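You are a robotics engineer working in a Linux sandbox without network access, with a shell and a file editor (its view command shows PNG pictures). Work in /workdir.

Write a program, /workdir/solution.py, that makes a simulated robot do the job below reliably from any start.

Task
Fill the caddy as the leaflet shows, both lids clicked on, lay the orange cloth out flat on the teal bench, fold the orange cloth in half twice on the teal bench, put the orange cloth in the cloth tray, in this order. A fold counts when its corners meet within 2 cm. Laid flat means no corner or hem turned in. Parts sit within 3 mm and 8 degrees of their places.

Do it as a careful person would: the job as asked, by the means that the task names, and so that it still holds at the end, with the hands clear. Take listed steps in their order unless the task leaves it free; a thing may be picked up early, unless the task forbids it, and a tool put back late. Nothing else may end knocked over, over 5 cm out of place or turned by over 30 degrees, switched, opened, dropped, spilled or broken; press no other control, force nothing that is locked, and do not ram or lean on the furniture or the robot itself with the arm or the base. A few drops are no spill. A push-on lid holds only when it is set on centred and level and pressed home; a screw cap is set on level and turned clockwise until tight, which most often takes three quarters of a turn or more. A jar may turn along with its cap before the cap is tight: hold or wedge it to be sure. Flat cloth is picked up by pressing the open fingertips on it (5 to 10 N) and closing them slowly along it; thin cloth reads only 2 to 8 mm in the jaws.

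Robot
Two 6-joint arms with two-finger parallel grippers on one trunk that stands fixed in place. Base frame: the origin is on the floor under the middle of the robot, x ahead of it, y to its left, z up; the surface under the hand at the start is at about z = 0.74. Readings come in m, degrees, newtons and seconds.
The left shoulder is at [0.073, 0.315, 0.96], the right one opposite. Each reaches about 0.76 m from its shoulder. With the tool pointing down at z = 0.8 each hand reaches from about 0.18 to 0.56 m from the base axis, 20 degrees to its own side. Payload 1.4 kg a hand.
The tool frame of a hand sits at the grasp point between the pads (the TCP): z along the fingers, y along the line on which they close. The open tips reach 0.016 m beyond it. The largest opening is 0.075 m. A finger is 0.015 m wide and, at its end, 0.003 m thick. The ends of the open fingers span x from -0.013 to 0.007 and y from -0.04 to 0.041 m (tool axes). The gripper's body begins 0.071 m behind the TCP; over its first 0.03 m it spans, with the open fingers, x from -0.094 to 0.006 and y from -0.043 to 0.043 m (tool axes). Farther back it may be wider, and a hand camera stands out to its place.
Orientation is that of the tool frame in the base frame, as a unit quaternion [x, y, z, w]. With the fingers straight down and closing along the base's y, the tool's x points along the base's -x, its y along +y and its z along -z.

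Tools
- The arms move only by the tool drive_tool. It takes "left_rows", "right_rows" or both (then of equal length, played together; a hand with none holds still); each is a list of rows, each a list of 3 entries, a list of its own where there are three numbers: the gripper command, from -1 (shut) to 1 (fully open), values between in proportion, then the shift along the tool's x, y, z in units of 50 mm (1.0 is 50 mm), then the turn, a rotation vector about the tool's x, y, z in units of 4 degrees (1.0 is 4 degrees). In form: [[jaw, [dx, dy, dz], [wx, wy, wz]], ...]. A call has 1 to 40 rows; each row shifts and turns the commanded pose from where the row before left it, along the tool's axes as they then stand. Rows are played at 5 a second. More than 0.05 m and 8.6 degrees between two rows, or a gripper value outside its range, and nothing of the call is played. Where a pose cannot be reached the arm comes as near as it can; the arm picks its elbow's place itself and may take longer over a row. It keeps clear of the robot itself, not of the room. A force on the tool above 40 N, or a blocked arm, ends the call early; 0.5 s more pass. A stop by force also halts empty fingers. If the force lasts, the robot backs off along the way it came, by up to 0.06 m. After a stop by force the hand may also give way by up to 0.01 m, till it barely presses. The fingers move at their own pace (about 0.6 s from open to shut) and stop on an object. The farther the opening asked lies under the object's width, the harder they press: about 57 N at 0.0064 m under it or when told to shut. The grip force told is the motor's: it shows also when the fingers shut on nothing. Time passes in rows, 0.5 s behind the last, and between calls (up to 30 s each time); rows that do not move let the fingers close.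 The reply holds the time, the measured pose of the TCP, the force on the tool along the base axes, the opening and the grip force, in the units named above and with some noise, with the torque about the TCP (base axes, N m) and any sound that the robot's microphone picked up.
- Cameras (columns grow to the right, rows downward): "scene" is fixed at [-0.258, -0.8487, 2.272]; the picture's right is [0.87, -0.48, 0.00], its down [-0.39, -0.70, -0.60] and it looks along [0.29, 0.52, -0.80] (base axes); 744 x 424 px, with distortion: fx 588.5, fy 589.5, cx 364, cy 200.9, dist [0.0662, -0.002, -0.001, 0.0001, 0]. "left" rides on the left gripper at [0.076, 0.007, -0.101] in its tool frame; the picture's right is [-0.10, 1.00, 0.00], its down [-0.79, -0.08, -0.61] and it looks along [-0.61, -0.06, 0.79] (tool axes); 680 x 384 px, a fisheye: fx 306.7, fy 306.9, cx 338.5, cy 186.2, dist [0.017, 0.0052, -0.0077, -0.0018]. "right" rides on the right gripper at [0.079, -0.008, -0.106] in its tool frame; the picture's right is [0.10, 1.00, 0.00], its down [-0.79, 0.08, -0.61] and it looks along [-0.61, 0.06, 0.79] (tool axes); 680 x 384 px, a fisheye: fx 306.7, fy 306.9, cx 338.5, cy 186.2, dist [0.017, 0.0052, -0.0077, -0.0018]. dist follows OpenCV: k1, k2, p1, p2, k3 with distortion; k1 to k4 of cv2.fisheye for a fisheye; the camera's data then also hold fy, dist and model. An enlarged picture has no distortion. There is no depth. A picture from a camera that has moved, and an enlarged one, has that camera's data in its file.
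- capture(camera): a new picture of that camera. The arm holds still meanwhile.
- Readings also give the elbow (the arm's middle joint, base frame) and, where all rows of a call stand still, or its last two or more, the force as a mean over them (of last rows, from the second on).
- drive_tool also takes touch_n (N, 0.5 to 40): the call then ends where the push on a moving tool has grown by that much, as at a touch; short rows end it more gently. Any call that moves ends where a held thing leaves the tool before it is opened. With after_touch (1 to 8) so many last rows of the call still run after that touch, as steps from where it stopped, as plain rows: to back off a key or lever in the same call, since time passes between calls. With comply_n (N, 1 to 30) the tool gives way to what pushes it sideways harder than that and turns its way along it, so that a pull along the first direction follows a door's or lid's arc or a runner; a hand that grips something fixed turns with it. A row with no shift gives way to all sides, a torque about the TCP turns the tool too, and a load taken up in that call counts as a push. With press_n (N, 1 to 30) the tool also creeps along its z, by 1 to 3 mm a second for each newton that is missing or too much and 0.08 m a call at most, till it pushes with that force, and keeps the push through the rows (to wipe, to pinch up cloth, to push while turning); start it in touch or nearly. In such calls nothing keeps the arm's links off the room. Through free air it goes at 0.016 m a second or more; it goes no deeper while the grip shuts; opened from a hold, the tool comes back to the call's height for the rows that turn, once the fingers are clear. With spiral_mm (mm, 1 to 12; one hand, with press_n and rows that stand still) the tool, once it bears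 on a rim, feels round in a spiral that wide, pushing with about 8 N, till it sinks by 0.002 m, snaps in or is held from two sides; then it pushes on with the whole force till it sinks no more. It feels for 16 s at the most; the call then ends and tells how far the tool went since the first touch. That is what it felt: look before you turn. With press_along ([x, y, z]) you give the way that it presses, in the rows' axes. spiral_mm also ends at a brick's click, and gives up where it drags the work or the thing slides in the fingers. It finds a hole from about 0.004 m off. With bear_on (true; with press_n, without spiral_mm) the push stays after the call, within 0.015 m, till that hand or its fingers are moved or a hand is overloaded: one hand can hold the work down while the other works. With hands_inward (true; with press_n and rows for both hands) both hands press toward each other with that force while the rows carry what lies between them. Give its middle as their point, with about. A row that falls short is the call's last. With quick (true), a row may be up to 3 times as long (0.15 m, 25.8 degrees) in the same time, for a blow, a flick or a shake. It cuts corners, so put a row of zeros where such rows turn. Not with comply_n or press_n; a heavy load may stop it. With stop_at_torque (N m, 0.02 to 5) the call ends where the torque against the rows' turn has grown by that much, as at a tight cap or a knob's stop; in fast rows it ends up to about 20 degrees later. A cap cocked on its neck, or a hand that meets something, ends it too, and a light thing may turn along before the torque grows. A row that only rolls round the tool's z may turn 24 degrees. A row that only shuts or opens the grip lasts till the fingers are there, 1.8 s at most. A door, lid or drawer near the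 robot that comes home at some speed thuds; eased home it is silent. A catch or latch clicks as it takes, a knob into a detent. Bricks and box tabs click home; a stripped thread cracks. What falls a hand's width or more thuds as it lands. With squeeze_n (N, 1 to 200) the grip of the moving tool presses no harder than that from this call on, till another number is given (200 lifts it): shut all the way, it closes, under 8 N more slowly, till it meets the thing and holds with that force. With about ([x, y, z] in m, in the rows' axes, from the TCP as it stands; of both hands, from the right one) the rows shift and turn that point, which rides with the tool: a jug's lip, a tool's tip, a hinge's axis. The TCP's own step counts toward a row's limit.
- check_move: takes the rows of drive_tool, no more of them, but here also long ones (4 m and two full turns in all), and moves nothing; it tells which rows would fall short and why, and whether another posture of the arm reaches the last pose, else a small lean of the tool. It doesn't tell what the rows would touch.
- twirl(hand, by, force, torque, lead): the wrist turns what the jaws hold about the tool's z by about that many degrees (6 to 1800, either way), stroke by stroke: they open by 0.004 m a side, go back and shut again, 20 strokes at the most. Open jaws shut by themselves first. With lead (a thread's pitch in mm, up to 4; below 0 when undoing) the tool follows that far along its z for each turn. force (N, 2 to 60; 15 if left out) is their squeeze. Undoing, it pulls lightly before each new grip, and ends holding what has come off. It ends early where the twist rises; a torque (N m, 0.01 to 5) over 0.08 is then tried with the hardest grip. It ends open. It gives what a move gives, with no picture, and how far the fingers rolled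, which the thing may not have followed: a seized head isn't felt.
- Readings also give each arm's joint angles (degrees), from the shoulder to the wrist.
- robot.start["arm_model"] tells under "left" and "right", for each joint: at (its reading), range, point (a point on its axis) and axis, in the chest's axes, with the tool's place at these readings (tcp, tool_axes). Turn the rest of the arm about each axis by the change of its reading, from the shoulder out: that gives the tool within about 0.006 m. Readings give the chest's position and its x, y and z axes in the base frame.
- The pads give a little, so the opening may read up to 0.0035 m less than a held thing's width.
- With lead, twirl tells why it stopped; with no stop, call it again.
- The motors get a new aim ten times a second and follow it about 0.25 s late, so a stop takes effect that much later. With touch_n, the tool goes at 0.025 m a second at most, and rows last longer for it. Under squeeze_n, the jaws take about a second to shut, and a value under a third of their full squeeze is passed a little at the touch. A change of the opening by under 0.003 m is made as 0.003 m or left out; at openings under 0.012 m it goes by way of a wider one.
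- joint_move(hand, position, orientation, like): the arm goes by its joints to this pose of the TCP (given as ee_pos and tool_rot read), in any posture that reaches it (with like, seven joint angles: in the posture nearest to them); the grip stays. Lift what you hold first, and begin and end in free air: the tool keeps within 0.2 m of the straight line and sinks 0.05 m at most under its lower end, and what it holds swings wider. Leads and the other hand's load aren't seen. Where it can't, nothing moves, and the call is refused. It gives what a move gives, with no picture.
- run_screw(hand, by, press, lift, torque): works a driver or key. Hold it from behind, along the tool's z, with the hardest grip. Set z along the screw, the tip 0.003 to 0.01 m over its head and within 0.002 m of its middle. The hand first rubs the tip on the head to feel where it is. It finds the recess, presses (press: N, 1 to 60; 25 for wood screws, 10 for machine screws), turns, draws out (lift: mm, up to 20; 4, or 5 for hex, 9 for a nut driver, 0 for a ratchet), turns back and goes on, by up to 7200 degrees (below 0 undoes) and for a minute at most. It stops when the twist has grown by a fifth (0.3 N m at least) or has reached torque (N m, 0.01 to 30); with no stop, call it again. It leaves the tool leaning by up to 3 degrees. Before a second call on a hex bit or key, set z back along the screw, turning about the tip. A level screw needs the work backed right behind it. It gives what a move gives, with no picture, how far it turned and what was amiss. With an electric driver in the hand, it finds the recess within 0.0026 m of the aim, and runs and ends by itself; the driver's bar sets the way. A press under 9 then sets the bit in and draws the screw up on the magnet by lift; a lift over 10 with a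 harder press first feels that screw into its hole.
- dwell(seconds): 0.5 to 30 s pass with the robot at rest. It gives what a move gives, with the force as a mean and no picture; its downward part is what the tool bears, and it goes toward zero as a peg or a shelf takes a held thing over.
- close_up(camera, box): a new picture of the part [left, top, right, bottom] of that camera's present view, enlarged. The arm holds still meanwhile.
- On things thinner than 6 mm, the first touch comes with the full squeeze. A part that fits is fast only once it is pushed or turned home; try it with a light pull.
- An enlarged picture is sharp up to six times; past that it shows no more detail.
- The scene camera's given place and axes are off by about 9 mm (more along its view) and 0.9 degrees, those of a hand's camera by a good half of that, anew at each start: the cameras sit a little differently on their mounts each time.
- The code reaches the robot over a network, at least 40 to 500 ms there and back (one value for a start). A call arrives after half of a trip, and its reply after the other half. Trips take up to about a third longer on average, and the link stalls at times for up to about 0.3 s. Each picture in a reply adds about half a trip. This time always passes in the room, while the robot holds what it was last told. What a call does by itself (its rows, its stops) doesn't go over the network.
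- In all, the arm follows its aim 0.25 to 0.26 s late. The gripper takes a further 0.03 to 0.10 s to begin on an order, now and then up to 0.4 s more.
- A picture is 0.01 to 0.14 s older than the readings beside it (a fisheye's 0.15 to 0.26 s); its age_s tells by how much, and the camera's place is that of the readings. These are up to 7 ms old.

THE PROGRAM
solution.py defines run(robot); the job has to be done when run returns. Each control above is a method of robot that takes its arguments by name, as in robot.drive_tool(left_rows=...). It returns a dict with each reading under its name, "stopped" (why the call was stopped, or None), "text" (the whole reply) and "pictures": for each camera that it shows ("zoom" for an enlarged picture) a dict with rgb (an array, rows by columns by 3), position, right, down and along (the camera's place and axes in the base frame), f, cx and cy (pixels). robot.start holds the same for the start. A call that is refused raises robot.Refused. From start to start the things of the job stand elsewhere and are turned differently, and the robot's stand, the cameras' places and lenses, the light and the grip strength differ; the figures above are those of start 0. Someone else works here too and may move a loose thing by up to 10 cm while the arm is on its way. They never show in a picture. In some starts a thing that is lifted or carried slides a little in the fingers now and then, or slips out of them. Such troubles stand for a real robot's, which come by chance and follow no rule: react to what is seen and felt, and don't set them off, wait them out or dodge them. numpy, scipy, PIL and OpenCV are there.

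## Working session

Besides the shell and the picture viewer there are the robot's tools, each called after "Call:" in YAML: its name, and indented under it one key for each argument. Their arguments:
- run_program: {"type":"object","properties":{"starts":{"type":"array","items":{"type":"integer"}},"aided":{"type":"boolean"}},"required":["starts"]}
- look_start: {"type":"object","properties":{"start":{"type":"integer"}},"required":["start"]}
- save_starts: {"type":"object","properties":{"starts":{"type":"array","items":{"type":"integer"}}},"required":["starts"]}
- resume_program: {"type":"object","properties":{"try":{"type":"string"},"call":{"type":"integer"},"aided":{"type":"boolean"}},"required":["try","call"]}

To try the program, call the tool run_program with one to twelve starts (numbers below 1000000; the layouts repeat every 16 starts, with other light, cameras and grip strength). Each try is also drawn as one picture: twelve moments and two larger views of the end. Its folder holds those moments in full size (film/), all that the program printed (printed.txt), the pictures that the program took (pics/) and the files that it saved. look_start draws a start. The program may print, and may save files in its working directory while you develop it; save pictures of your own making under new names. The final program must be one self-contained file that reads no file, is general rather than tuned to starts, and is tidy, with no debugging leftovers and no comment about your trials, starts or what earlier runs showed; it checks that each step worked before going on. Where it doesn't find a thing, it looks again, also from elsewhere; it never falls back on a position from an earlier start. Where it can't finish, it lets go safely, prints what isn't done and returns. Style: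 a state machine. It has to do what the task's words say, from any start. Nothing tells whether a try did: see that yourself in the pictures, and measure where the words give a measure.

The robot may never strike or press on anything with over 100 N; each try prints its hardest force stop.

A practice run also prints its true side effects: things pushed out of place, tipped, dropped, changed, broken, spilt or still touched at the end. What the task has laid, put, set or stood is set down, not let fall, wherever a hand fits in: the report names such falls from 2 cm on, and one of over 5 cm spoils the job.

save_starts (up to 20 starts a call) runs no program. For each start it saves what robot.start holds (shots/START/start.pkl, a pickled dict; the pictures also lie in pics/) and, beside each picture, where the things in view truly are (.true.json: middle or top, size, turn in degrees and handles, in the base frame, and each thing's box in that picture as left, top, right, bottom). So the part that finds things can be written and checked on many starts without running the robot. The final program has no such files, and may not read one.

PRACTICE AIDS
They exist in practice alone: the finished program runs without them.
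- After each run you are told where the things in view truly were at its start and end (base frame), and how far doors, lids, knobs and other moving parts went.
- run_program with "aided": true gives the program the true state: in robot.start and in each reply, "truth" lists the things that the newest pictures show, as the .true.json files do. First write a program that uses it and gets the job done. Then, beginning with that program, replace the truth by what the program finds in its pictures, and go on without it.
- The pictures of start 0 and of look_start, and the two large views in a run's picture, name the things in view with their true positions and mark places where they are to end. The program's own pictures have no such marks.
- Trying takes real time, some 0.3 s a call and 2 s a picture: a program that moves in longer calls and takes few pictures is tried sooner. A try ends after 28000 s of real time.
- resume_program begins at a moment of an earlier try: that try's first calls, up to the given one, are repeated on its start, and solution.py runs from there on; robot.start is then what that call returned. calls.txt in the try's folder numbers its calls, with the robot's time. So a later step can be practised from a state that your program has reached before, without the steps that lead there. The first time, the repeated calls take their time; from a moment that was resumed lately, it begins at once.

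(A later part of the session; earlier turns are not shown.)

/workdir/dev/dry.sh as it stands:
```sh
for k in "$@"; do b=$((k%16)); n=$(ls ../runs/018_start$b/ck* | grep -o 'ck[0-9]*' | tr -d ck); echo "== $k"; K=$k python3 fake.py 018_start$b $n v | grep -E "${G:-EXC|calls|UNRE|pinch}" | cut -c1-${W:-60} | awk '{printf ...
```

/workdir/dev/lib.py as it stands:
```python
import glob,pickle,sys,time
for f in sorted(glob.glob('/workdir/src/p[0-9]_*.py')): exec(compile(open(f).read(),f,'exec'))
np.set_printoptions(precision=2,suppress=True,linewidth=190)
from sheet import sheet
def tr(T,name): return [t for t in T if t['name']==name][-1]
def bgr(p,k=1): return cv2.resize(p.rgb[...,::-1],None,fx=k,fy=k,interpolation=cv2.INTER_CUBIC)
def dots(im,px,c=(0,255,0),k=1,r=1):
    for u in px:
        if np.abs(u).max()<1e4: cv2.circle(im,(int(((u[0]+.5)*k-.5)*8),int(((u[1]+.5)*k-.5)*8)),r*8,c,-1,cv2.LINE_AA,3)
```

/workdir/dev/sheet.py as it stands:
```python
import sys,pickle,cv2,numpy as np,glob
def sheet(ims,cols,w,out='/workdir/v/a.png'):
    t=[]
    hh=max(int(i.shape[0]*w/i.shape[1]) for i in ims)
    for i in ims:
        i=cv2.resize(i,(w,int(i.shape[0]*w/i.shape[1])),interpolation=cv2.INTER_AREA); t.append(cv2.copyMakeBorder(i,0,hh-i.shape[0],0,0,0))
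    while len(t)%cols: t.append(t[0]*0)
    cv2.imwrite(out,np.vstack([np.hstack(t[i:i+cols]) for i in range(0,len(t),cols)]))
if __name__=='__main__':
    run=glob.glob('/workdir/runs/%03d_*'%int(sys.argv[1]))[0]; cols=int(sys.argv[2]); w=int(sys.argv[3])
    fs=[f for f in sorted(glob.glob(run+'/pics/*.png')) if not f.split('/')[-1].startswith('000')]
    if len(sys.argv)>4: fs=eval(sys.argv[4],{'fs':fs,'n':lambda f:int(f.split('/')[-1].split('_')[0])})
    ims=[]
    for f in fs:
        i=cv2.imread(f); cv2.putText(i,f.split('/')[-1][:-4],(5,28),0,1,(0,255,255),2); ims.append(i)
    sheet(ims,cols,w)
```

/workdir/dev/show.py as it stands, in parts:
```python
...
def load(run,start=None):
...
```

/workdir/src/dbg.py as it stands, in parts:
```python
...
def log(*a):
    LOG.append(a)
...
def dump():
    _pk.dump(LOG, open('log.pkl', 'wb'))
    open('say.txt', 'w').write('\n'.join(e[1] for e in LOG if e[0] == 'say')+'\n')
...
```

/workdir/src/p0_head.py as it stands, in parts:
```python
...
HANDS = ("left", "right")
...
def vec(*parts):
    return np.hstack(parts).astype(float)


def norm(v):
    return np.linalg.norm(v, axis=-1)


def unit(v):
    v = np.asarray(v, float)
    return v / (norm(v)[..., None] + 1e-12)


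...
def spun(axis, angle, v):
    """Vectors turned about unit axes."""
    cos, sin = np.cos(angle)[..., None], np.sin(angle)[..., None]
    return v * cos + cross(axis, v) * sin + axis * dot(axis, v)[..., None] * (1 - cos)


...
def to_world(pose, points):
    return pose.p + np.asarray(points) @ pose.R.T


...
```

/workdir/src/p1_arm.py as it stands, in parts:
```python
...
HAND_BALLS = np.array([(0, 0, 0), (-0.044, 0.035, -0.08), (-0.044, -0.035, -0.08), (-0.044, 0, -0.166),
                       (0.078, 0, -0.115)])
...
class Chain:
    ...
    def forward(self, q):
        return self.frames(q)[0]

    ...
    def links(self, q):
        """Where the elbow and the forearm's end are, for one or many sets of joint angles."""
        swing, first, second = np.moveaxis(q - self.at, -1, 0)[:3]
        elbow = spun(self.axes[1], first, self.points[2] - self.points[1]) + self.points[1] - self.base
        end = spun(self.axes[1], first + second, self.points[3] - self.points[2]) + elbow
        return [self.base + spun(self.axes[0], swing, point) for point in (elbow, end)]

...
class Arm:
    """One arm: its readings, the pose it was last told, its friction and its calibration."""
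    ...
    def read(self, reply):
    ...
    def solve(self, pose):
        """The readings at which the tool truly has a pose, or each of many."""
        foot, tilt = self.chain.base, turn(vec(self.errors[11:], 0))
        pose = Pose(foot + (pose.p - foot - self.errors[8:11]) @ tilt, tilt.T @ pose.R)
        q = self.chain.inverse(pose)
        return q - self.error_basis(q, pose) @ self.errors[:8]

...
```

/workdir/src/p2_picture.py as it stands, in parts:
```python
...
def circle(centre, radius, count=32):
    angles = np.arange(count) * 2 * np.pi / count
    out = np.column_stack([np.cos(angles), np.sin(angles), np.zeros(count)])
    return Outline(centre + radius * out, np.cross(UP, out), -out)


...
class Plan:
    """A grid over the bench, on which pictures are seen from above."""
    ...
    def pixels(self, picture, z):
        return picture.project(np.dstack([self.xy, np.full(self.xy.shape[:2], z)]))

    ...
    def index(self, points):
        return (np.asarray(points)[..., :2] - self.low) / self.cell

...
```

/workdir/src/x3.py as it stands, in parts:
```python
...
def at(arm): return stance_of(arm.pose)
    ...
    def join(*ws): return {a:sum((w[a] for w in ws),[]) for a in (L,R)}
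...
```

```bash
cd /workdir/dev; cat > gap3.py <<'E'
from lib import *
D=pickle.load(open('gap.pkl','rb')); st=pickle.load(open('/workdir/shots/0/start.pkl','rb')); A=[Arm(n,st) for n in HANDS]
def balls(a,q):
    p=a.chain.forward(q); el,en=a.chain.links(q); sh=a.chain.base+spun(a.chain.axes[0],q[0]-a.chain.at[0],a.chain.points[1]-a.chain.base)
    return np.vstack([to_world(p,HAND_BALLS),[en+(el-en)*f for f in (0,.25,.5,.75,1)],[el+(sh-el)*f for f in (.3,.6)]])
R=np.array([0.045, 0.058, 0.058, 0.065, 0.048, 0.075, 0.068, 0.068, 0.068,.068,.068,.068]); n=len(R)
for d in D:
    B=[balls(a,q) for a,q in zip(A,d[5])]; g=norm(B[0][:,None]-B[1][None])-R-R[:,None]; o=np.argsort(g,axis=None)[:3]
    if d[2] and d[0][:3]=='024' or not d[2] and g.min()<.025: print(d[0][1:3],d[0][9:],d[1],'HIT' if d[2] else '',[(int(g.flat[k]*1e3),*map(int,divmod(k,n))) for k in o])
print(A[0].chain.points)
E
python3 gap3.py | cut -c1-100 | awk '/HIT/ {print; next} {c++; if (c%3==0) print}'
```

```text
18 4 31  [(-5, 2, 1), (26, 3, 1), (37, 5, 5)]
21 0 35  [(15, 2, 1), (43, 1, 1), (57, 0, 1)]
21 0 38  [(14, 2, 1), (42, 1, 1), (58, 0, 1)]
21 0 41  [(12, 2, 1), (53, 1, 1), (65, 0, 1)]
21 0 44  [(24, 2, 1), (79, 2, 3), (80, 1, 1)]
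21 0 60  [(16, 2, 1), (68, 1, 1), (69, 0, 1)]
21 0 63  [(9, 2, 1), (60, 0, 1), (62, 0, 0)]
21 0 66  [(12, 2, 1), (61, 2, 3), (72, 3, 1)]
21 0 91  [(17, 2, 1), (45, 0, 0), (57, 0, 1)]
21 12 36  [(23, 2, 1), (53, 2, 2), (68, 2, 0)]
21 12 39  [(18, 2, 1), (48, 2, 2), (66, 2, 0)]
21 12 42  [(13, 2, 1), (58, 2, 2), (66, 1, 1)]
21 12 49  [(17, 2, 1), (66, 2, 3), (68, 3, 1)]
21 12 52  [(16, 2, 1), (56, 5, 5), (62, 3, 1)]
21 12 77  [(24, 2, 1), (72, 2, 3), (82, 0, 1)]
21 15 35  [(22, 2, 1), (57, 1, 1), (63, 0, 1)]
21 15 38  [(22, 2, 1), (57, 1, 1), (61, 0, 1)]
21 15 41  [(24, 2, 1), (58, 1, 1), (61, 0, 1)]
21 15 44  [(11, 2, 1), (67, 1, 1), (67, 2, 3)]
21 15 47  [(14, 2, 1), (56, 1, 1), (69, 0, 1)]
21 15 50  [(18, 2, 1), (51, 1, 1), (72, 0, 1)]
21 15 56  [(14, 2, 1), (53, 0, 0), (61, 0, 1)]
21 15 59  [(12, 2, 1), (40, 0, 0), (45, 0, 1)]
21 15 62  [(11, 2, 1), (42, 0, 0), (52, 0, 1)]
21 15 65  [(18, 2, 1), (40, 0, 0), (46, 1, 1)]
21 15 72  [(19, 2, 1), (64, 2, 3), (67, 1, 1)]
21 15 77  [(15, 2, 1), (56, 1, 1), (59, 0, 1)]
21 2 38  [(24, 2, 1), (46, 2, 2), (59, 2, 0)]
21 2 41  [(21, 2, 1), (41, 2, 2), (56, 2, 0)]
21 2 44  [(13, 2, 1), (58, 2, 2), (60, 1, 1)]
21 2 47  [(18, 2, 1), (77, 1, 1), (77, 3, 1)]
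21 2 52  [(17, 2, 1), (72, 3, 1), (75, 1, 1)]
21 2 65  [(11, 2, 1), (60, 3, 1), (74, 2, 3)]
21 2 69  [(15, 2, 1), (62, 2, 3), (70, 3, 1)]
21 2 78  [(16, 2, 1), (61, 2, 2), (74, 3, 1)]
21 2 81  [(9, 2, 1), (51, 2, 2), (67, 2, 0)]
21 2 86  [(4, 2, 1), (50, 2, 2), (57, 3, 1)]
21 4 34  [(20, 2, 1), (41, 2, 2), (68, 2, 3)]
21 4 37  [(19, 2, 1), (41, 2, 2), (69, 2, 3)]
21 4 40  [(19, 2, 1), (42, 2, 2), (68, 2, 3)]
21 4 43  [(14, 2, 1), (72, 1, 1), (73, 2, 2)]
21 4 48  [(14, 2, 1), (63, 1, 1), (69, 2, 3)]
21 4 55  [(23, 2, 1), (62, 2, 3), (63, 2, 4)]
21 4 60  [(12, 2, 1), (72, 2, 3), (74, 3, 1)]
21 4 63  [(16, 2, 1), (61, 2, 3), (69, 5, 5)]
21 4 66  [(18, 2, 1), (65, 2, 3), (72, 3, 1)]
21 4 73  [(12, 2, 1), (56, 2, 3), (63, 5, 5)]
21 4 76  [(16, 2, 1), (71, 1, 1), (72, 3, 1)]
21 4 81  [(17, 2, 1), (73, 3, 1), (75, 2, 2)]
21 8 40  [(20, 2, 1), (52, 2, 2), (69, 1, 1)]
21 8 43  [(16, 2, 1), (60, 1, 1), (62, 2, 2)]
21 8 48  [(11, 2, 1), (64, 3, 1), (66, 2, 3)]
21 8 51  [(23, 2, 1), (48, 1, 1), (67, 3, 1)]
21 8 57  [(12, 2, 1), (70, 2, 2), (71, 0, 1)]
21 8 60  [(15, 2, 1), (72, 2, 2), (73, 2, 0)]
21 8 63  [(13, 2, 1), (68, 0, 1), (71, 1, 1)]
21 8 67  [(12, 2, 1), (70, 2, 0), (70, 1, 1)]
21 8 79  [(22, 2, 1), (47, 4, 4), (60, 2, 4)]
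21 8 84  [(16, 2, 1), (77, 2, 3), (78, 0, 1)]
23 0 34  [(11, 1, 1), (13, 2, 1), (47, 2, 4)]
23 0 37  [(7, 1, 1), (10, 2, 1), (41, 0, 1)]
23 0 40  [(8, 1, 1), (13, 2, 1), (42, 2, 4)]
23 0 43  [(12, 2, 1), (58, 1, 1), (59, 0, 0)]
23 0 49  [(20, 2, 1), (42, 5, 5), (56, 3, 1)]
23 12 37  [(2, 2, 1), (4, 2, 2), (36, 2, 0)]
23 12 40  [(0, 2, 1), (2, 2, 2), (34, 2, 0)]
23 12 43  [(0, 2, 2), (1, 2, 1), (36, 2, 0)]
23 12 46  [(13, 2, 1), (69, 2, 3), (72, 1, 1)]
23 12 52  [(22, 2, 1), (34, 5, 5), (37, 2, 2)]
23 15 32  [(14, 2, 1), (60, 2, 3), (62, 1, 1)]
23 15 37  [(0, 2, 1), (6, 1, 1), (30, 0, 1)]
23 15 40  [(2, 2, 1), (9, 1, 1), (32, 0, 1)]
23 15 43  [(2, 2, 1), (8, 1, 1), (29, 0, 1)]
23 15 46  [(0, 2, 1), (57, 2, 3), (62, 2, 2)]
23 15 49  [(-5, 2, 1), (1, 1, 1), (34, 5, 5)]
23 15 52  [(10, 2, 1), (18, 1, 1), (47, 2, 4)]
23 15 60  [(-14, 8, 5), (0, 9, 5), (1, 7, 5)]
23 15 63  [(-16, 8, 5), (-8, 9, 5), (3, 7, 5)]
23 15 66  [(-18, 8, 5), (-11, 9, 5), (4, 7, 5)]
23 15 114  [(-1, 2, 1), (28, 5, 5), (32, 3, 1)]
23 15 117  [(-7, 2, 1), (38, 5, 5), (38, 3, 1)]
23 15 122  [(11, 2, 1), (59, 2, 3), (59, 2, 2)]
23 15 127  [(9, 5, 7), (17, 5, 6), (21, 1, 1)]
23 15 130  [(9, 5, 7), (17, 5, 6), (21, 1, 1)]
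23 15 133  [(6, 5, 7), (9, 1, 1), (14, 5, 6)]
23 16 48  [(9, 1, 1), (11, 2, 1), (40, 0, 1)]
23 16 51  [(11, 1, 1), (13, 2, 1), (40, 0, 1)]
23 16 54  [(8, 1, 1), (11, 2, 1), (38, 0, 1)]
23 16 57  [(17, 2, 1), (75, 3, 1), (75, 2, 3)]
23 18 36  [(1, 2, 2), (6, 2, 1), (36, 4, 1)]
23 18 39  [(1, 2, 2), (5, 2, 1), (34, 4, 1)]
23 18 42  [(-1, 2, 1), (-1, 2, 2), (32, 2, 0)]
23 18 45  [(3, 2, 1), (54, 1, 1), (64, 2, 2)]
23 18 48  [(3, 2, 1), (7, 2, 2), (23, 5, 5)]
23 18 51  [(9, 2, 1), (13, 2, 2), (28, 5, 5)]
23 18 58  [(2, 8, 5), (10, 8, 3), (12, 7, 5)]
23 18 61  [(-5, 8, 5), (7, 7, 5), (9, 9, 5)]
23 18 64  [(-7, 8, 5), (4, 9, 5), (7, 7, 5)]
23 18 76  [(23, 2, 1), (66, 3, 1), (71, 5, 5)]
23 2 40  [(2, 2, 2), (7, 2, 1), (35, 2, 0)]
23 2 43  [(2, 2, 2), (5, 2, 1), (31, 2, 0)]
23 2 46  [(0, 2, 1), (2, 2, 2), (27, 2, 0)]
23 2 49  [(14, 2, 1), (73, 3, 1), (74, 2, 3)]
23 2 53  [(1, 2, 1), (12, 2, 2), (20, 5, 5)]
23 2 56  [(5, 2, 1), (15, 2, 2), (23, 5, 5)]
23 2 64  [(2, 8, 5), (8, 7, 5), (18, 8, 3)]
23 2 67  [(-6, 8, 5), (4, 7, 5), (9, 9, 5)]
23 2 70  [(-5, 8, 5), (2, 7, 5), (13, 9, 5)]
23 20 35  [(8, 2, 1), (15, 2, 2), (43, 4, 1)]
23 20 38  [(8, 2, 1), (14, 2, 2), (41, 4, 1)]
23 20 41  [(8, 2, 1), (12, 2, 2), (39, 4, 1)]
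23 20 44  [(13, 2, 1), (71, 1, 1), (71, 2, 2)]
23 20 48  [(13, 2, 1), (32, 5, 5), (34, 2, 2)]
23 20 51  [(14, 2, 1), (33, 5, 5), (35, 2, 2)]
23 20 59  [(5, 7, 5), (5, 8, 5), (29, 6, 5)]
23 20 62  [(0, 8, 5), (3, 7, 5), (21, 9, 5)]
23 20 65  [(1, 8, 5), (5, 7, 5), (24, 9, 5)]
23 20 125  [(15, 2, 4), (18, 1, 1), (20, 1, 4)]
23 20 128  [(14, 2, 4), (17, 1, 4), (21, 1, 1)]
23 20 131  [(15, 2, 4), (18, 1, 4), (21, 1, 1)]
23 20 135  [(11, 2, 4), (13, 1, 1), (15, 1, 4)]
23 24 36  [(12, 2, 1), (14, 2, 2), (42, 2, 0)]
23 24 39  [(12, 2, 1), (13, 2, 2), (39, 2, 0)]
23 24 42  [(7, 2, 1), (9, 2, 2), (38, 2, 0)]
23 24 45  [(14, 2, 1), (62, 1, 1), (72, 2, 3)]
23 24 51  [(21, 5, 5), (24, 2, 1), (38, 2, 2)]
23 28 36  [(0, 2, 1), (8, 2, 2), (41, 2, 0)]
23 28 39  [(-1, 2, 1), (7, 2, 2), (38, 2, 0)]
23 28 42  [(0, 2, 1), (9, 2, 2), (39, 2, 0)]
23 28 45  [(1, 2, 1), (43, 1, 1), (55, 0, 1)]
23 28 50  [(-1, 2, 1), (15, 5, 5), (18, 2, 2)]
23 28 53  [(0, 2, 1), (16, 5, 5), (21, 2, 2)]
23 28 58  [(11, 2, 1), (44, 3, 1), (56, 5, 5)]
23 31 40  [(0, 2, 1), (8, 1, 1), (29, 0, 1)]
23 31 43  [(2, 2, 1), (11, 1, 1), (31, 0, 1)]
23 31 46  [(2, 2, 1), (9, 1, 1), (29, 0, 1)]
23 31 49  [(-4, 2, 1), (53, 1, 1), (54, 2, 3)]
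23 31 52  [(-3, 2, 1), (43, 1, 1), (49, 2, 3)]
23 31 55  [(-2, 2, 1), (9, 1, 1), (22, 5, 5)]
23 31 60  [(23, 2, 1), (68, 2, 3), (70, 3, 1)]
23 4 36  [(12, 2, 2), (15, 2, 1), (46, 4, 1)]
23 4 39  [(13, 2, 2), (15, 2, 1), (46, 4, 1)]
23 4 42  [(12, 2, 2), (15, 2, 1), (45, 4, 1)]
23 4 45  [(24, 2, 1), (82, 2, 3), (86, 1, 1)]
23 4 49  [(16, 2, 1), (19, 5, 5), (27, 2, 2)]
23 4 54  [(18, 2, 1), (29, 2, 2), (30, 5, 5)]
23 4 60  [(-6, 8, 5), (7, 9, 5), (7, 7, 5)]
23 4 63  [(-6, 8, 5), (5, 7, 5), (8, 9, 5)]
23 4 66  [(-5, 8, 5), (5, 7, 5), (10, 9, 5)]
23 4 124  [(18, 2, 4), (19, 1, 1), (24, 1, 4)]
23 4 127  [(16, 2, 4), (19, 1, 1), (22, 1, 4)]
23 4 130  [(10, 2, 4), (14, 1, 1), (15, 1, 4)]
23 4 134  [(9, 1, 1), (11, 2, 4), (27, 0, 0)]
23 8 42  [(15, 2, 2), (16, 2, 1), (49, 4, 1)]
23 8 45  [(15, 2, 1), (17, 2, 2), (51, 4, 1)]
23 8 48  [(12, 2, 1), (15, 2, 2), (50, 4, 1)]
23 8 51  [(17, 2, 1), (75, 2, 3), (77, 3, 1)]
23 8 55  [(19, 5, 5), (21, 2, 1), (28, 2, 2)]
23 8 58  [(24, 5, 5), (25, 2, 1), (32, 2, 2)]
23 8 66  [(0, 8, 5), (3, 7, 5), (16, 8, 3)]
23 8 69  [(0, 8, 5), (5, 7, 5), (19, 9, 5)]
23 8 72  [(2, 8, 5), (5, 7, 5), (24, 9, 5)]
24 0 37  [(15, 1, 1), (22, 2, 1), (33, 0, 1)]
24 0 40  [(13, 1, 1), (23, 2, 1), (34, 2, 4)]
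24 0 43  [(15, 1, 1), (24, 2, 1), (33, 0, 1)]
24 0 46  [(20, 2, 1), (50, 0, 0), (56, 0, 1)]
24 0 49  [(20, 2, 1), (74, 2, 3), (77, 1, 1)]
24 0 66  [(18, 8, 5), (21, 9, 5), (32, 8, 3)]
24 0 69  [(13, 8, 5), (21, 9, 5), (22, 10, 5)]
24 0 72  [(14, 8, 5), (25, 9, 5), (26, 10, 5)]
24 0 74 HIT [(17, 8, 3), (21, 8, 5), (24, 9, 3)]
24 0 89 HIT [(28, 8, 3), (37, 7, 3), (43, 9, 3)]
24 12 36  [(23, 2, 1), (70, 3, 1), (72, 1, 1)]
24 12 41  [(6, 2, 1), (8, 2, 2), (36, 2, 0)]
24 12 44  [(5, 2, 1), (9, 2, 2), (34, 2, 0)]
24 12 47  [(0, 2, 1), (5, 2, 2), (31, 2, 0)]
24 12 50  [(9, 2, 1), (40, 1, 1), (57, 0, 1)]
24 12 57  [(24, 2, 1), (39, 5, 5), (41, 2, 2)]
24 12 69 HIT [(25, 3, 9), (25, 3, 8), (29, 5, 9)]
24 15 40  [(9, 2, 1), (16, 1, 1), (36, 0, 1)]
24 15 43  [(6, 2, 1), (14, 1, 1), (28, 0, 1)]
24 15 46  [(4, 2, 1), (14, 1, 1), (27, 0, 1)]
24 15 49  [(-1, 2, 1), (42, 2, 2), (55, 3, 1)]
24 15 52  [(-7, 1, 1), (3, 2, 1), (35, 2, 4)]
24 15 55  [(17, 2, 1), (36, 1, 1), (59, 2, 3)]
24 15 62  [(15, 2, 1), (63, 2, 2), (64, 2, 3)]
24 15 67  [(14, 8, 5), (17, 7, 5), (36, 9, 5)]
24 15 70  [(12, 8, 5), (14, 7, 5), (33, 9, 5)]
24 15 73  [(10, 8, 5), (12, 7, 5), (32, 9, 5)]
24 15 92  [(13, 5, 5), (29, 3, 3), (35, 3, 5)]
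24 15 95  [(13, 5, 5), (29, 3, 3), (37, 3, 5)]
24 15 98  [(14, 5, 5), (31, 3, 3), (37, 3, 5)]
24 15 101 HIT [(14, 5, 5), (29, 3, 3), (35, 3, 5)]
24 15 103 HIT [(14, 5, 5), (30, 3, 3), (36, 3, 5)]
24 15 106  [(16, 5, 5), (31, 3, 3), (35, 3, 5)]
24 15 113  [(5, 1, 1), (24, 0, 1), (26, 0, 0)]
24 15 116  [(10, 1, 1), (25, 0, 0), (26, 0, 1)]
24 15 119  [(7, 1, 1), (25, 0, 0), (29, 0, 1)]
24 15 122  [(7, 0, 0), (7, 1, 1), (10, 0, 1)]
24 16 49  [(18, 1, 1), (21, 2, 1), (46, 0, 1)]
24 16 52  [(14, 1, 1), (19, 2, 1), (46, 0, 1)]
24 16 55  [(15, 1, 1), (19, 2, 1), (43, 0, 1)]
24 16 58  [(20, 2, 1), (48, 0, 1), (53, 1, 1)]
24 16 65  [(22, 2, 1), (25, 5, 5), (45, 3, 3)]
24 16 79 HIT [(22, 8, 3), (24, 8, 5), (25, 9, 3)]
24 18 36  [(23, 2, 1), (70, 3, 1), (70, 2, 2)]
24 18 41  [(12, 2, 1), (15, 2, 2), (35, 2, 0)]
24 18 44  [(5, 2, 1), (11, 2, 2), (29, 2, 0)]
24 18 47  [(11, 2, 1), (57, 1, 1), (68, 0, 1)]
24 18 51  [(1, 2, 1), (14, 2, 2), (25, 5, 5)]
24 18 56  [(14, 2, 1), (30, 2, 2), (47, 5, 5)]
24 18 63 HIT [(31, 8, 1), (34, 8, 3), (39, 9, 1)]
24 2 43  [(11, 2, 1), (12, 2, 2), (33, 2, 0)]
24 2 46  [(11, 2, 1), (14, 2, 2), (33, 2, 0)]
24 2 49  [(8, 2, 1), (10, 2, 2), (31, 2, 0)]
24 2 52  [(13, 2, 1), (50, 1, 1), (55, 0, 1)]
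24 2 55  [(24, 2, 1), (83, 2, 3), (84, 3, 1)]
24 2 58  [(8, 2, 1), (19, 2, 2), (26, 5, 5)]
24 2 69  [(23, 8, 5), (34, 7, 5), (36, 9, 5)]
24 2 72  [(12, 8, 5), (23, 7, 5), (26, 9, 5)]
24 2 75  [(15, 8, 5), (24, 7, 5), (30, 9, 5)]
24 2 93 HIT [(5, 1, 4), (14, 3, 8), (16, 3, 7)]
24 20 37  [(18, 2, 1), (19, 2, 2), (51, 2, 0)]
24 20 40  [(16, 2, 1), (17, 2, 2), (45, 2, 0)]
24 20 43  [(12, 2, 1), (16, 2, 2), (44, 2, 0)]
24 20 46  [(19, 2, 1), (71, 2, 2), (77, 2, 0)]
24 20 50  [(15, 2, 1), (25, 2, 2), (56, 5, 5)]
24 20 55  [(20, 2, 1), (33, 2, 2), (65, 2, 3)]
24 20 64  [(17, 8, 5), (26, 7, 5), (32, 9, 5)]
24 20 67  [(19, 8, 5), (26, 7, 5), (36, 9, 5)]
24 20 70  [(18, 8, 5), (24, 7, 5), (36, 9, 5)]
24 24 41  [(18, 2, 2), (20, 2, 1), (49, 2, 0)]
24 24 45  [(23, 2, 2), (26, 2, 1), (56, 4, 1)]
24 24 48  [(20, 2, 1), (67, 1, 1), (76, 0, 1)]
24 24 67  [(4, 4, 11), (13, 5, 8), (21, 5, 7)]
24 24 70  [(11, 5, 8), (16, 5, 7), (18, 5, 10)]
24 24 73  [(11, 5, 8), (15, 5, 7), (16, 5, 10)]
24 24 75 HIT [(19, 5, 8), (22, 3, 8), (30, 5, 9)]
24 24 140  [(21, 5, 5), (42, 5, 3), (45, 3, 3)]
24 24 143  [(20, 5, 5), (43, 3, 3), (46, 5, 3)]
24 24 146  [(20, 5, 5), (42, 3, 3), (46, 3, 5)]
24 24 150  [(23, 5, 5), (46, 3, 3), (48, 5, 3)]
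24 28 33  [(23, 2, 1), (70, 3, 1), (70, 2, 3)]
24 28 40  [(8, 2, 1), (10, 2, 2), (45, 2, 0)]
24 28 43  [(5, 2, 1), (7, 2, 2), (38, 2, 0)]
24 28 46  [(0, 2, 1), (1, 2, 2), (35, 2, 0)]
24 28 49  [(8, 2, 1), (66, 1, 1), (66, 2, 3)]
24 28 67 HIT [(36, 2, 8), (37, 2, 9), (45, 2, 10)]
24 31 39  [(12, 2, 1), (59, 2, 3), (60, 1, 1)]
24 31 44  [(7, 2, 1), (8, 1, 1), (28, 0, 1)]
24 31 47  [(9, 2, 1), (11, 1, 1), (28, 0, 1)]
24 31 50  [(9, 2, 1), (12, 1, 1), (27, 0, 1)]
24 31 53  [(4, 2, 1), (41, 2, 2), (51, 2, 0)]
24 31 56  [(2, 2, 1), (44, 1, 1), (59, 2, 3)]
24 31 59  [(8, 2, 1), (11, 1, 1), (35, 0, 1)]
24 31 66  [(18, 2, 1), (66, 3, 1), (66, 2, 2)]
24 31 71  [(14, 7, 5), (22, 8, 5), (31, 6, 5)]
24 31 74  [(15, 7, 5), (23, 8, 5), (31, 6, 5)]
24 31 77  [(15, 7, 5), (23, 8, 5), (30, 6, 5)]
24 31 129 HIT [(20, 8, 3), (21, 9, 5), (22, 8, 5)]
24 31 130 HIT [(19, 8, 3), (21, 9, 5), (21, 8, 5)]
24 31 131 HIT [(19, 8, 3), (20, 8, 5), (22, 9, 5)]
24 31 133 HIT [(20, 8, 3), (21, 8, 5), (24, 9, 5)]
24 31 136 HIT [(22, 8, 5), (23, 8, 3), (26, 9, 5)]
24 4 37  [(20, 2, 1), (20, 2, 2), (53, 2, 0)]
24 4 40  [(16, 2, 1), (17, 2, 2), (47, 2, 0)]
24 4 43  [(18, 2, 1), (18, 2, 2), (49, 2, 0)]
24 4 46  [(15, 2, 1), (16, 2, 2), (47, 2, 0)]
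24 4 49  [(14, 2, 1), (16, 2, 2), (47, 2, 0)]
24 4 52  [(19, 2, 1), (54, 1, 1), (57, 0, 1)]
24 4 56  [(15, 2, 1), (64, 2, 2), (67, 2, 3)]
24 4 70  [(21, 8, 5), (24, 9, 5), (38, 8, 3)]
24 4 73  [(18, 8, 5), (24, 9, 5), (27, 10, 5)]
24 4 76  [(21, 8, 5), (28, 9, 5), (30, 10, 5)]
24 4 79  [(20, 8, 5), (29, 9, 5), (32, 10, 5)]
24 4 82  [(21, 8, 5), (29, 9, 5), (33, 10, 5)]
24 4 83 HIT [(17, 8, 5), (22, 8, 3), (26, 9, 5)]
24 4 101  [(15, 7, 5), (26, 8, 5), (28, 6, 5)]
24 4 104  [(16, 7, 5), (28, 8, 5), (28, 6, 5)]
24 4 107  [(15, 7, 5), (26, 6, 5), (28, 8, 5)]
24 4 138 HIT [(14, 8, 5), (25, 7, 5), (25, 8, 3)]
24 4 139 HIT [(14, 8, 5), (25, 7, 5), (26, 8, 3)]
24 4 140 HIT [(13, 8, 5), (23, 8, 3), (23, 7, 5)]
24 8 44  [(21, 2, 1), (22, 2, 2), (56, 2, 0)]
24 8 47  [(22, 2, 2), (23, 2, 1), (54, 2, 0)]
24 8 50  [(20, 2, 2), (21, 2, 1), (53, 4, 1)]
24 8 53  [(18, 2, 1), (61, 1, 1), (69, 0, 1)]
24 8 95 HIT [(32, 3, 8), (42, 2, 8), (43, 3, 7)]
 [0.07 0.32 0.96]
 [0.27 0.54 1.13]
```

```bash
cd /workdir/dev; cat seen.py; python3 seen.py 24 130 all fold1 fold2 tray 2>&1 | tail -3; python3 -c "
import cv2; print(cv2.imread('/workdir/v/a.png').shape)"
```

```text
from show import *
import sys
run=int(sys.argv[1]); rows=[]
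for d in sorted(glob.glob('/workdir/runs/%03d_start*'%run),key=lambda s:int(s.split('start')[1])):
    s=d.split('start')[1]
    if len(sys.argv)>3 and sys.argv[3]!='all' and s not in sys.argv[3].split(','): continue
    LOG,calls,P=load(run,s); row=[]
    for e in LOG:
        if e[0]=='see' and (len(sys.argv)<5 or e[2] not in sys.argv[4].split(',')):
            n=e[1]; c=(e[4].min(0)+e[4].max(0))/2; pl=Plan(c-.19,c+.19,.38/int(sys.argv[2])); ps=[P[k] for k in range(n-4,n+1) if k in P and P[k].tool.p[2]>.88]
            ims=[p.read(p.rgb,pl.pixels(p,.742)) for p in ps]; w=[p.read(p.clear,pl.pixels(p,.742))>.99 for p in ps]
            im=ims[0]
            for i,v in zip(ims[1:],w[1:]): im=np.where(v[...,None],i,im)
            im=np.uint8(im)[...,::-1].copy()
            for u in pl.index(e[4]): cv2.drawMarker(im,(int(u[1]),int(u[0])),(0,0,0),cv2.MARKER_TILTED_CROSS,7)
            for i,q in enumerate(e[5]): u=pl.index(q); cv2.circle(im,(int(u[1]),int(u[0])),3,[(255,0,0),(0,255,0),(0,0,255),(255,255,255)][i],1)
            im=im[::-1,::-1][:int(sys.argv[2]),:int(sys.argv[2])].copy(); cv2.putText(im,f'{s} {e[2]} {n}',(3,14),0,.5,(0,255,255),1); row.append(im)
    rows.append(row)
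W=int(sys.argv[2]); m=max(map(len,rows)); rows=[np.hstack(r+[np.zeros((W,W,3),np.uint8)]*(m-len(r))) for r in rows]
out=np.vstack(rows)
if m<=5 and len(rows)>3: out=np.hstack([np.vstack(h+[np.zeros_like(rows[0])]*((len(rows)+1)//2-len(h))) for h in (rows[:(len(rows)+1)//2],rows[(len(rows)+1)//2:])])
cv2.imwrite('/workdir/v/a.png',out)
(780, 1300, 3)
```

View /workdir/v/a.png

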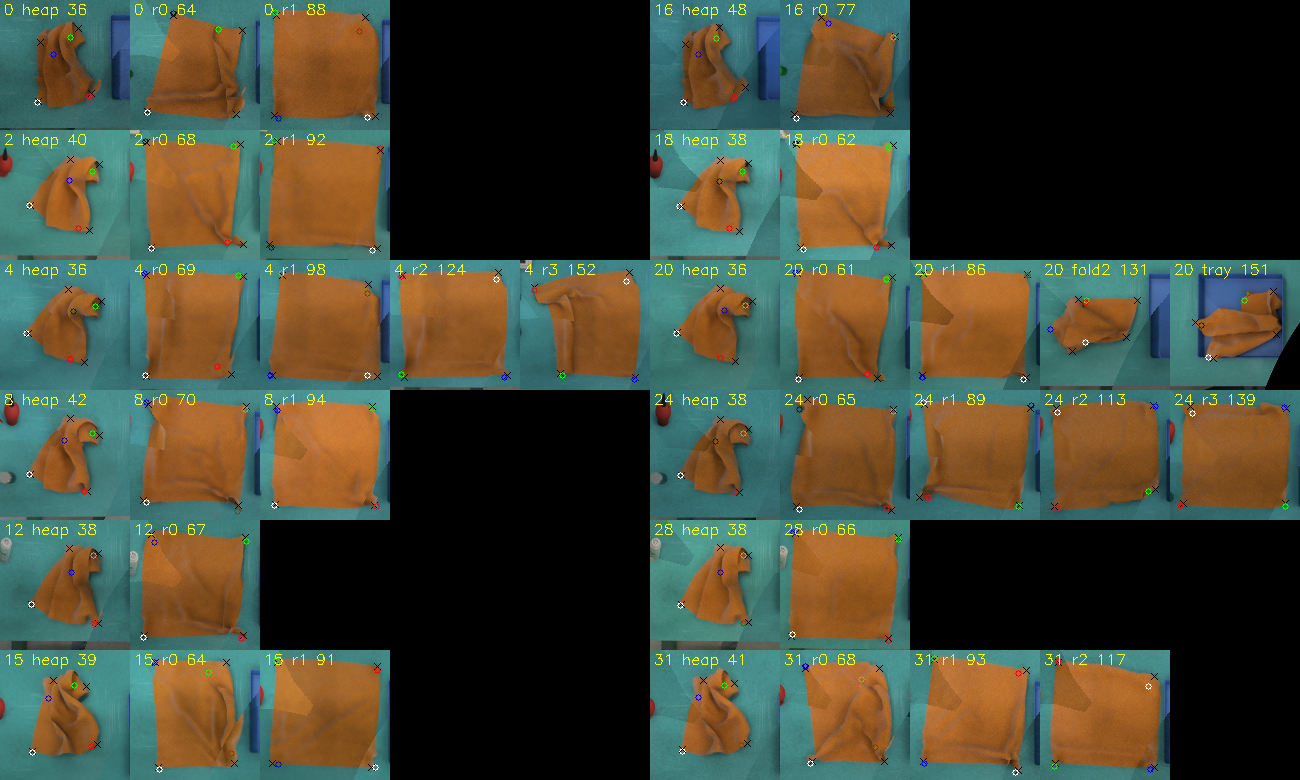

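```bash
cd /workdir/dev; grep -H "gaps" ../runs/02[1-4]_*/say.txt | sed 's/..\/runs\///; s/\/say.txt//' ; head -3 ../runs/023_start*/say.txt | grep -vE "checkpoint|^$|==>|heap" | tr '\n' ';'; cat > fv.py <<'E'
from show import *
import sys
W=int(sys.argv[2]); ims=[]; tags=sys.argv[3].split(',')
for run in map(int,sys.argv[1].split(',')):
  for d in sorted(glob.glob('/workdir/runs/%03d_start*'%run),key=lambda s:int(s.split('start')[1])):
    s=d.split('start')[1]
    if len(sys.argv)>4 and s not in sys.argv[4].split(','): continue
    LOG,calls,P=load(run,s)
    for e in LOG:
        if e[0]=='see' and any(e[2].startswith(t) for t in tags):
            n=e[1]; c=(e[4].min(0)+e[4].max(0))/2; h=.19 if np.ptp(e[4],axis=0).max()>.24 else .13; pl=Plan(c-h,c+h,2*h/W); ps=[P[k] for k in range(n-4,n+1) if k in P and P[k].tool.p[2]>.88]
            vs=[p.read(p.rgb,pl.pixels(p,.742)) for p in ps]; w=[p.read(p.clear,pl.pixels(p,.742))>.99 for p in ps]; im=vs[0]
            for i,v in zip(vs[1:],w[1:]): im=np.where(v[...,None],i,im)
            im=np.uint8(im)[...,::-1].copy()
            for i,q in enumerate(e[5]): u=pl.index(q); cv2.circle(im,(int(u[1]),int(u[0])),3,[(255,0,0),(0,255,0),(0,0,0),(255,255,255)][i],1)
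            im=im[::-1,::-1][:W,:W].copy(); cv2.putText(im,f'{s} {e[2]} {n}',(3,12),0,.42,(0,255,255),1); ims.append(im)
k=1400//W; ims+=[ims[0]*0]*(-len(ims)%k); cv2.imwrite('/workdir/v/a.png',np.vstack([np.hstack(ims[i:i+k]) for i in range(0,len(ims),k)]))
E
python3 fv.py 21,23,24 175 fold,tray
```

```text
023_start15:fold1 gaps [77, 233, 263, 264, 277, 297]
023_start20:fold1 gaps [28, 58, 304, 306, 312, 315]
023_start20:fold2 gaps [46, 59, 194, 222, 230, 249]
023_start20:tray gaps [89, 119, 162, 189, 193, 260]
023_start4:fold1 gaps [6, 41, 295, 298, 311, 313]
023_start4:fold2 gaps [29, 68, 96, 118, 126, 149]
023_start4:tray gaps [14, 54, 61, 133, 143, 151]
024_start15:fold1 gaps [8, 32, 298, 304, 305, 311]
024_start20:fold1 gaps [3, 6, 309, 312, 312, 315]
024_start20:fold2 gaps [9, 108, 117, 125, 129, 136]
024_start20:tray gaps [21, 98, 146, 163, 197, 217]
024_start24:fold1 gaps [15, 36, 275, 281, 303, 308]
0 0 hungx crease;12 0 near K;15 2 far crease;16 2 hungx free;18 0 hungx centre;2 2 hungx K;20 2 hungy crease;24 0 near0 free;28 2 far0 K;31 0 hungy K;4 0 hungy free;8 2 hungy centre;
```

View /workdir/v/a.png

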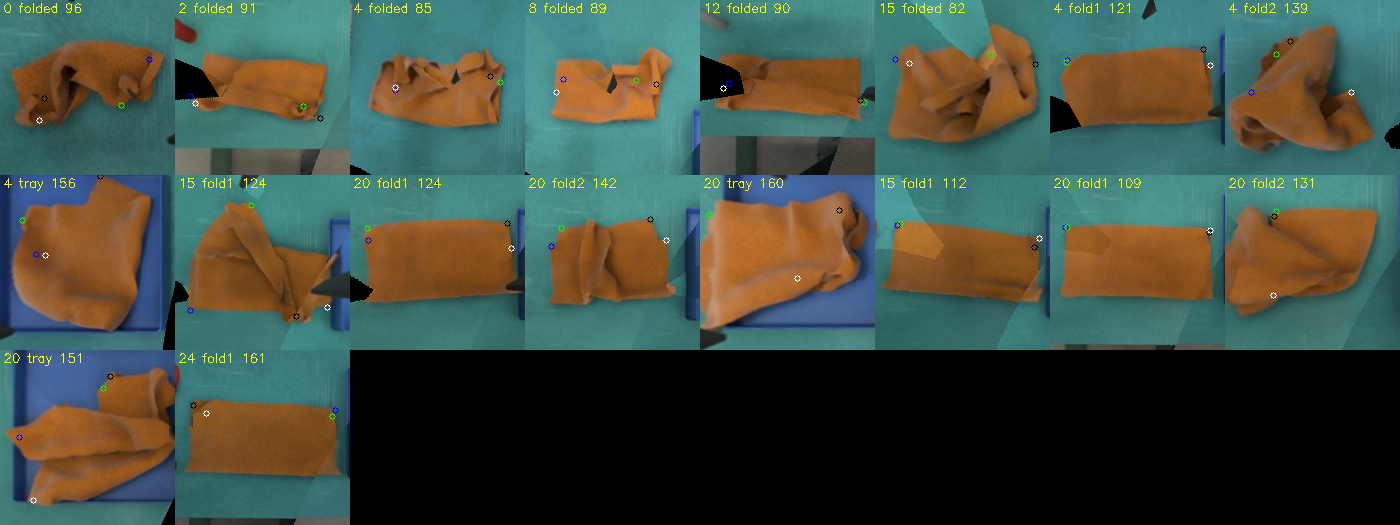

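```bash
cd /workdir/dev; cat > cf.py <<'E'
from show import *
import re
S=[]
for run in map(int,sys.argv[1].split(',')):
  for d in sorted(glob.glob('/workdir/runs/%03d_start*'%run)):
    LOG=pickle.load(open(d+'/log.pkl','rb'))
    for i,e in enumerate(LOG):
        if e[0]=='see': S.append((run,int(d.split('start')[1]),e[2],e[3],e[4],e[5],float(re.findall(r'open ([\d.]+)',LOG[i+1][1])[0])))
pickle.dump(S,open('cloth%s.pkl'%sys.argv[2],'wb')); print(len(S))
E
python3 cf.py 23,24 A; cat > cg.py <<'E'
from lib import *
S=pickle.load(open('clothA.pkl','rb'))
def ordered(quad):
    d=quad-quad.mean(0); q=quad[np.argsort(np.arctan2(d[:,1],d[:,0]))]
    return np.roll(q,-np.argmin((q+np.roll(q,-1,0))[:,0]),0)
for run,s,tag,o,q,c,op in S:
    if tag[0]!='r' or op<.85: continue
    q=ordered(q); lines=[]; dev=[]
    for k in range(4):
        a,b=q[k],q[(k+1)%4]; u=unit(b-a); n=vec(u[1],-u[0]); t=(o-a)@u/norm(b-a); h=(o-a)@n
        m=(t>.15)&(t<.85)&(np.abs(h)<.06); f=np.polyfit(t[m],h[m],1); lines.append((a+n*f[1],b+n*f.sum())); dev.append(np.abs(h[(t>.05)&(t<.95)&(np.abs(h)<.06)]).max())
    X=[]
    for k in range(4):
        (a,b),(e,f)=lines[k-1],lines[k]; X.append(a+(b-a)*np.linalg.solve(np.c_[b-a,e-f],e-a)[0])
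    X=np.array(X); cen=X.mean(0); lack=[norm(x-cen)-((o-cen)@unit(x-cen)).max() for x in X]
    miss=norm(q[:,None]-c[None,:,:2]).min(1); dg=[((o-cen)@unit(x-cen)).max() for x in X]
    f=lambda v:' '.join('%3.0f'%(x*1e3) for x in v)
    print(run,'%2d'%s,tag,op,'A%.2f'%(cv2.contourArea(np.float32(o))/.09),'| miss',f(miss),'| lack',f(lack),'| diag',f(dg),'| len',f(norm(q-np.roll(q,-1,0))),'| dev',f(dev))
E
python3 cg.py
```

```text
84
23 12 r0 0.86 A0.90 | miss   4   9   6  12 | lack   2 -14  -5  10 | diag 200 202 203 209 | len 282 273 296 300 | dev  60  25  16  11
23 15 r1 0.95 A0.98 | miss  18  10  11   9 | lack  12  12  -1   7 | diag 198 202 207 211 | len 296 286 292 284 | dev  32  26  29  14
23 15 r2 0.9 A0.92 | miss   3  44  22   4 | lack   5  36  26   4 | diag 200 171 197 190 | len 248 283 275 268 | dev   9  38  21  10
23 18 r1 0.91 A0.93 | miss   8   8   6   9 | lack  -2 -25  12   3 | diag 216 209 205 200 | len 298 278 304 292 | dev  60  52   9  10
23 18 r2 0.94 A0.99 | miss   8  12   8   3 | lack  -2  10   5  21 | diag 212 204 193 203 | len 313 278 266 294 | dev  53  15  30  12
23  2 r1 0.92 A0.96 | miss   7   4   7  12 | lack  10  -9  11   9 | diag 211 196 207 202 | len 305 256 300 292 | dev  51  23   8   9
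23  2 r2 0.92 A0.97 | miss   6   9   5   2 | lack   5  -8  -2  30 | diag 204 210 195 199 | len 317 291 263 282 | dev  60  60  24  12
23 20 r1 0.96 A1.01 | miss   7  13   3  11 | lack   4  -9   8   6 | diag 211 211 210 212 | len 306 286 305 297 | dev  10  20  14  12
23 20 r2 0.97 A1.02 | miss  10   4   8  15 | lack  11  -6  17  18 | diag 206 213 206 202 | len 293 291 301 285 | dev  53  29  23  12
23  4 r1 0.94 A0.97 | miss  17  12   8  11 | lack  11 -17   8   8 | diag 209 206 210 206 | len 307 275 304 290 | dev  47  38  17  25
23  4 r2 0.96 A0.99 | miss   8   8  11   7 | lack   8  -5   6  20 | diag 205 207 205 196 | len 303 281 278 290 | dev  51  27  37  16
23  8 r1 0.88 A0.90 | miss  15  36  27  11 | lack -16  -0  11   6 | diag 226 191 192 197 | len 319 250 271 302 | dev  58  32  17  60
24  0 r1 0.92 A0.99 | miss  14  24  44   7 | lack  13  -1  30  11 | diag 209 207 181 208 | len 294 291 262 292 | dev   9  31  13   6
24 12 r0 0.86 A0.93 | miss   5   9  12  25 | lack  11 -15  -7  25 | diag 203 209 209 192 | len 288 288 274 299 | dev  56  23  10  18
24 15 r1 0.95 A1.00 | miss  17  12  12   8 | lack   4   4  11   5 | diag 213 204 205 207 | len 290 295 292 294 | dev   4  12   8   5
24  2 r1 0.96 A1.02 | miss  10  15   5   9 | lack   8 -16   9   8 | diag 217 218 208 208 | len 314 286 301 301 | dev   7  12   9   6
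24 20 r1 0.96 A1.02 | miss   5   9   3   5 | lack   0 -10  10   5 | diag 214 217 212 211 | len 304 302 304 298 | dev  11  12   7   4
24 24 r1 0.87 A0.91 | miss  24   3   8   5 | lack -41  18   5  16 | diag 211 198 204 209 | len 291 288 308 274 | dev  59   5  13  59
24 24 r2 0.91 A0.97 | miss   7  21   5  10 | lack   8  22  15  16 | diag 216 177 198 196 | len 298 246 284 286 | dev  42  11  15  19
24 24 r3 0.93 A0.99 | miss  10   8   7  22 | lack   5  13   8  17 | diag 207 200 204 199 | len 298 280 282 287 | dev  14  10  13  14
24 28 r0 0.93 A1.00 | miss   8   5   7   7 | lack   3   6  -2   9 | diag 212 201 214 210 | len 284 297 300 302 | dev   4   9   7   5
24 31 r1 0.87 A0.92 | miss   9  12  25   6 | lack   8 -11   6   6 | diag 208 205 195 200 | len 281 291 272 298 | dev  14   9   7   6
24 31 r2 0.9 A0.97 | miss   8  14  33   5 | lack  11   6  19   8 | diag 200 203 185 212 | len 288 266 283 296 | dev   6  20   9  15
24  4 r1 0.92 A0.97 | miss   5  30  27   7 | lack   8  11  26   6 | diag 211 201 176 205 | len 308 271 251 294 | dev  15  31   8   9
24  4 r2 0.93 A0.99 | miss  11  12  21   4 | lack  -8  -5  20   9 | diag 212 213 198 212 | len 302 301 280 298 | dev  18  20   4  10
24  8 r0 0.85 A0.90 | miss   9  17   7   9 | lack   8  -7  -0   1 | diag 210 198 197 197 | len 278 291 286 282 | dev  13   9  58  24
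24  8 r1 0.92 A0.98 | miss   4   8   7  11 | lack   7   4  24   7 | diag 206 203 196 204 | len 288 292 280 286 | dev   8  21  13   7
```

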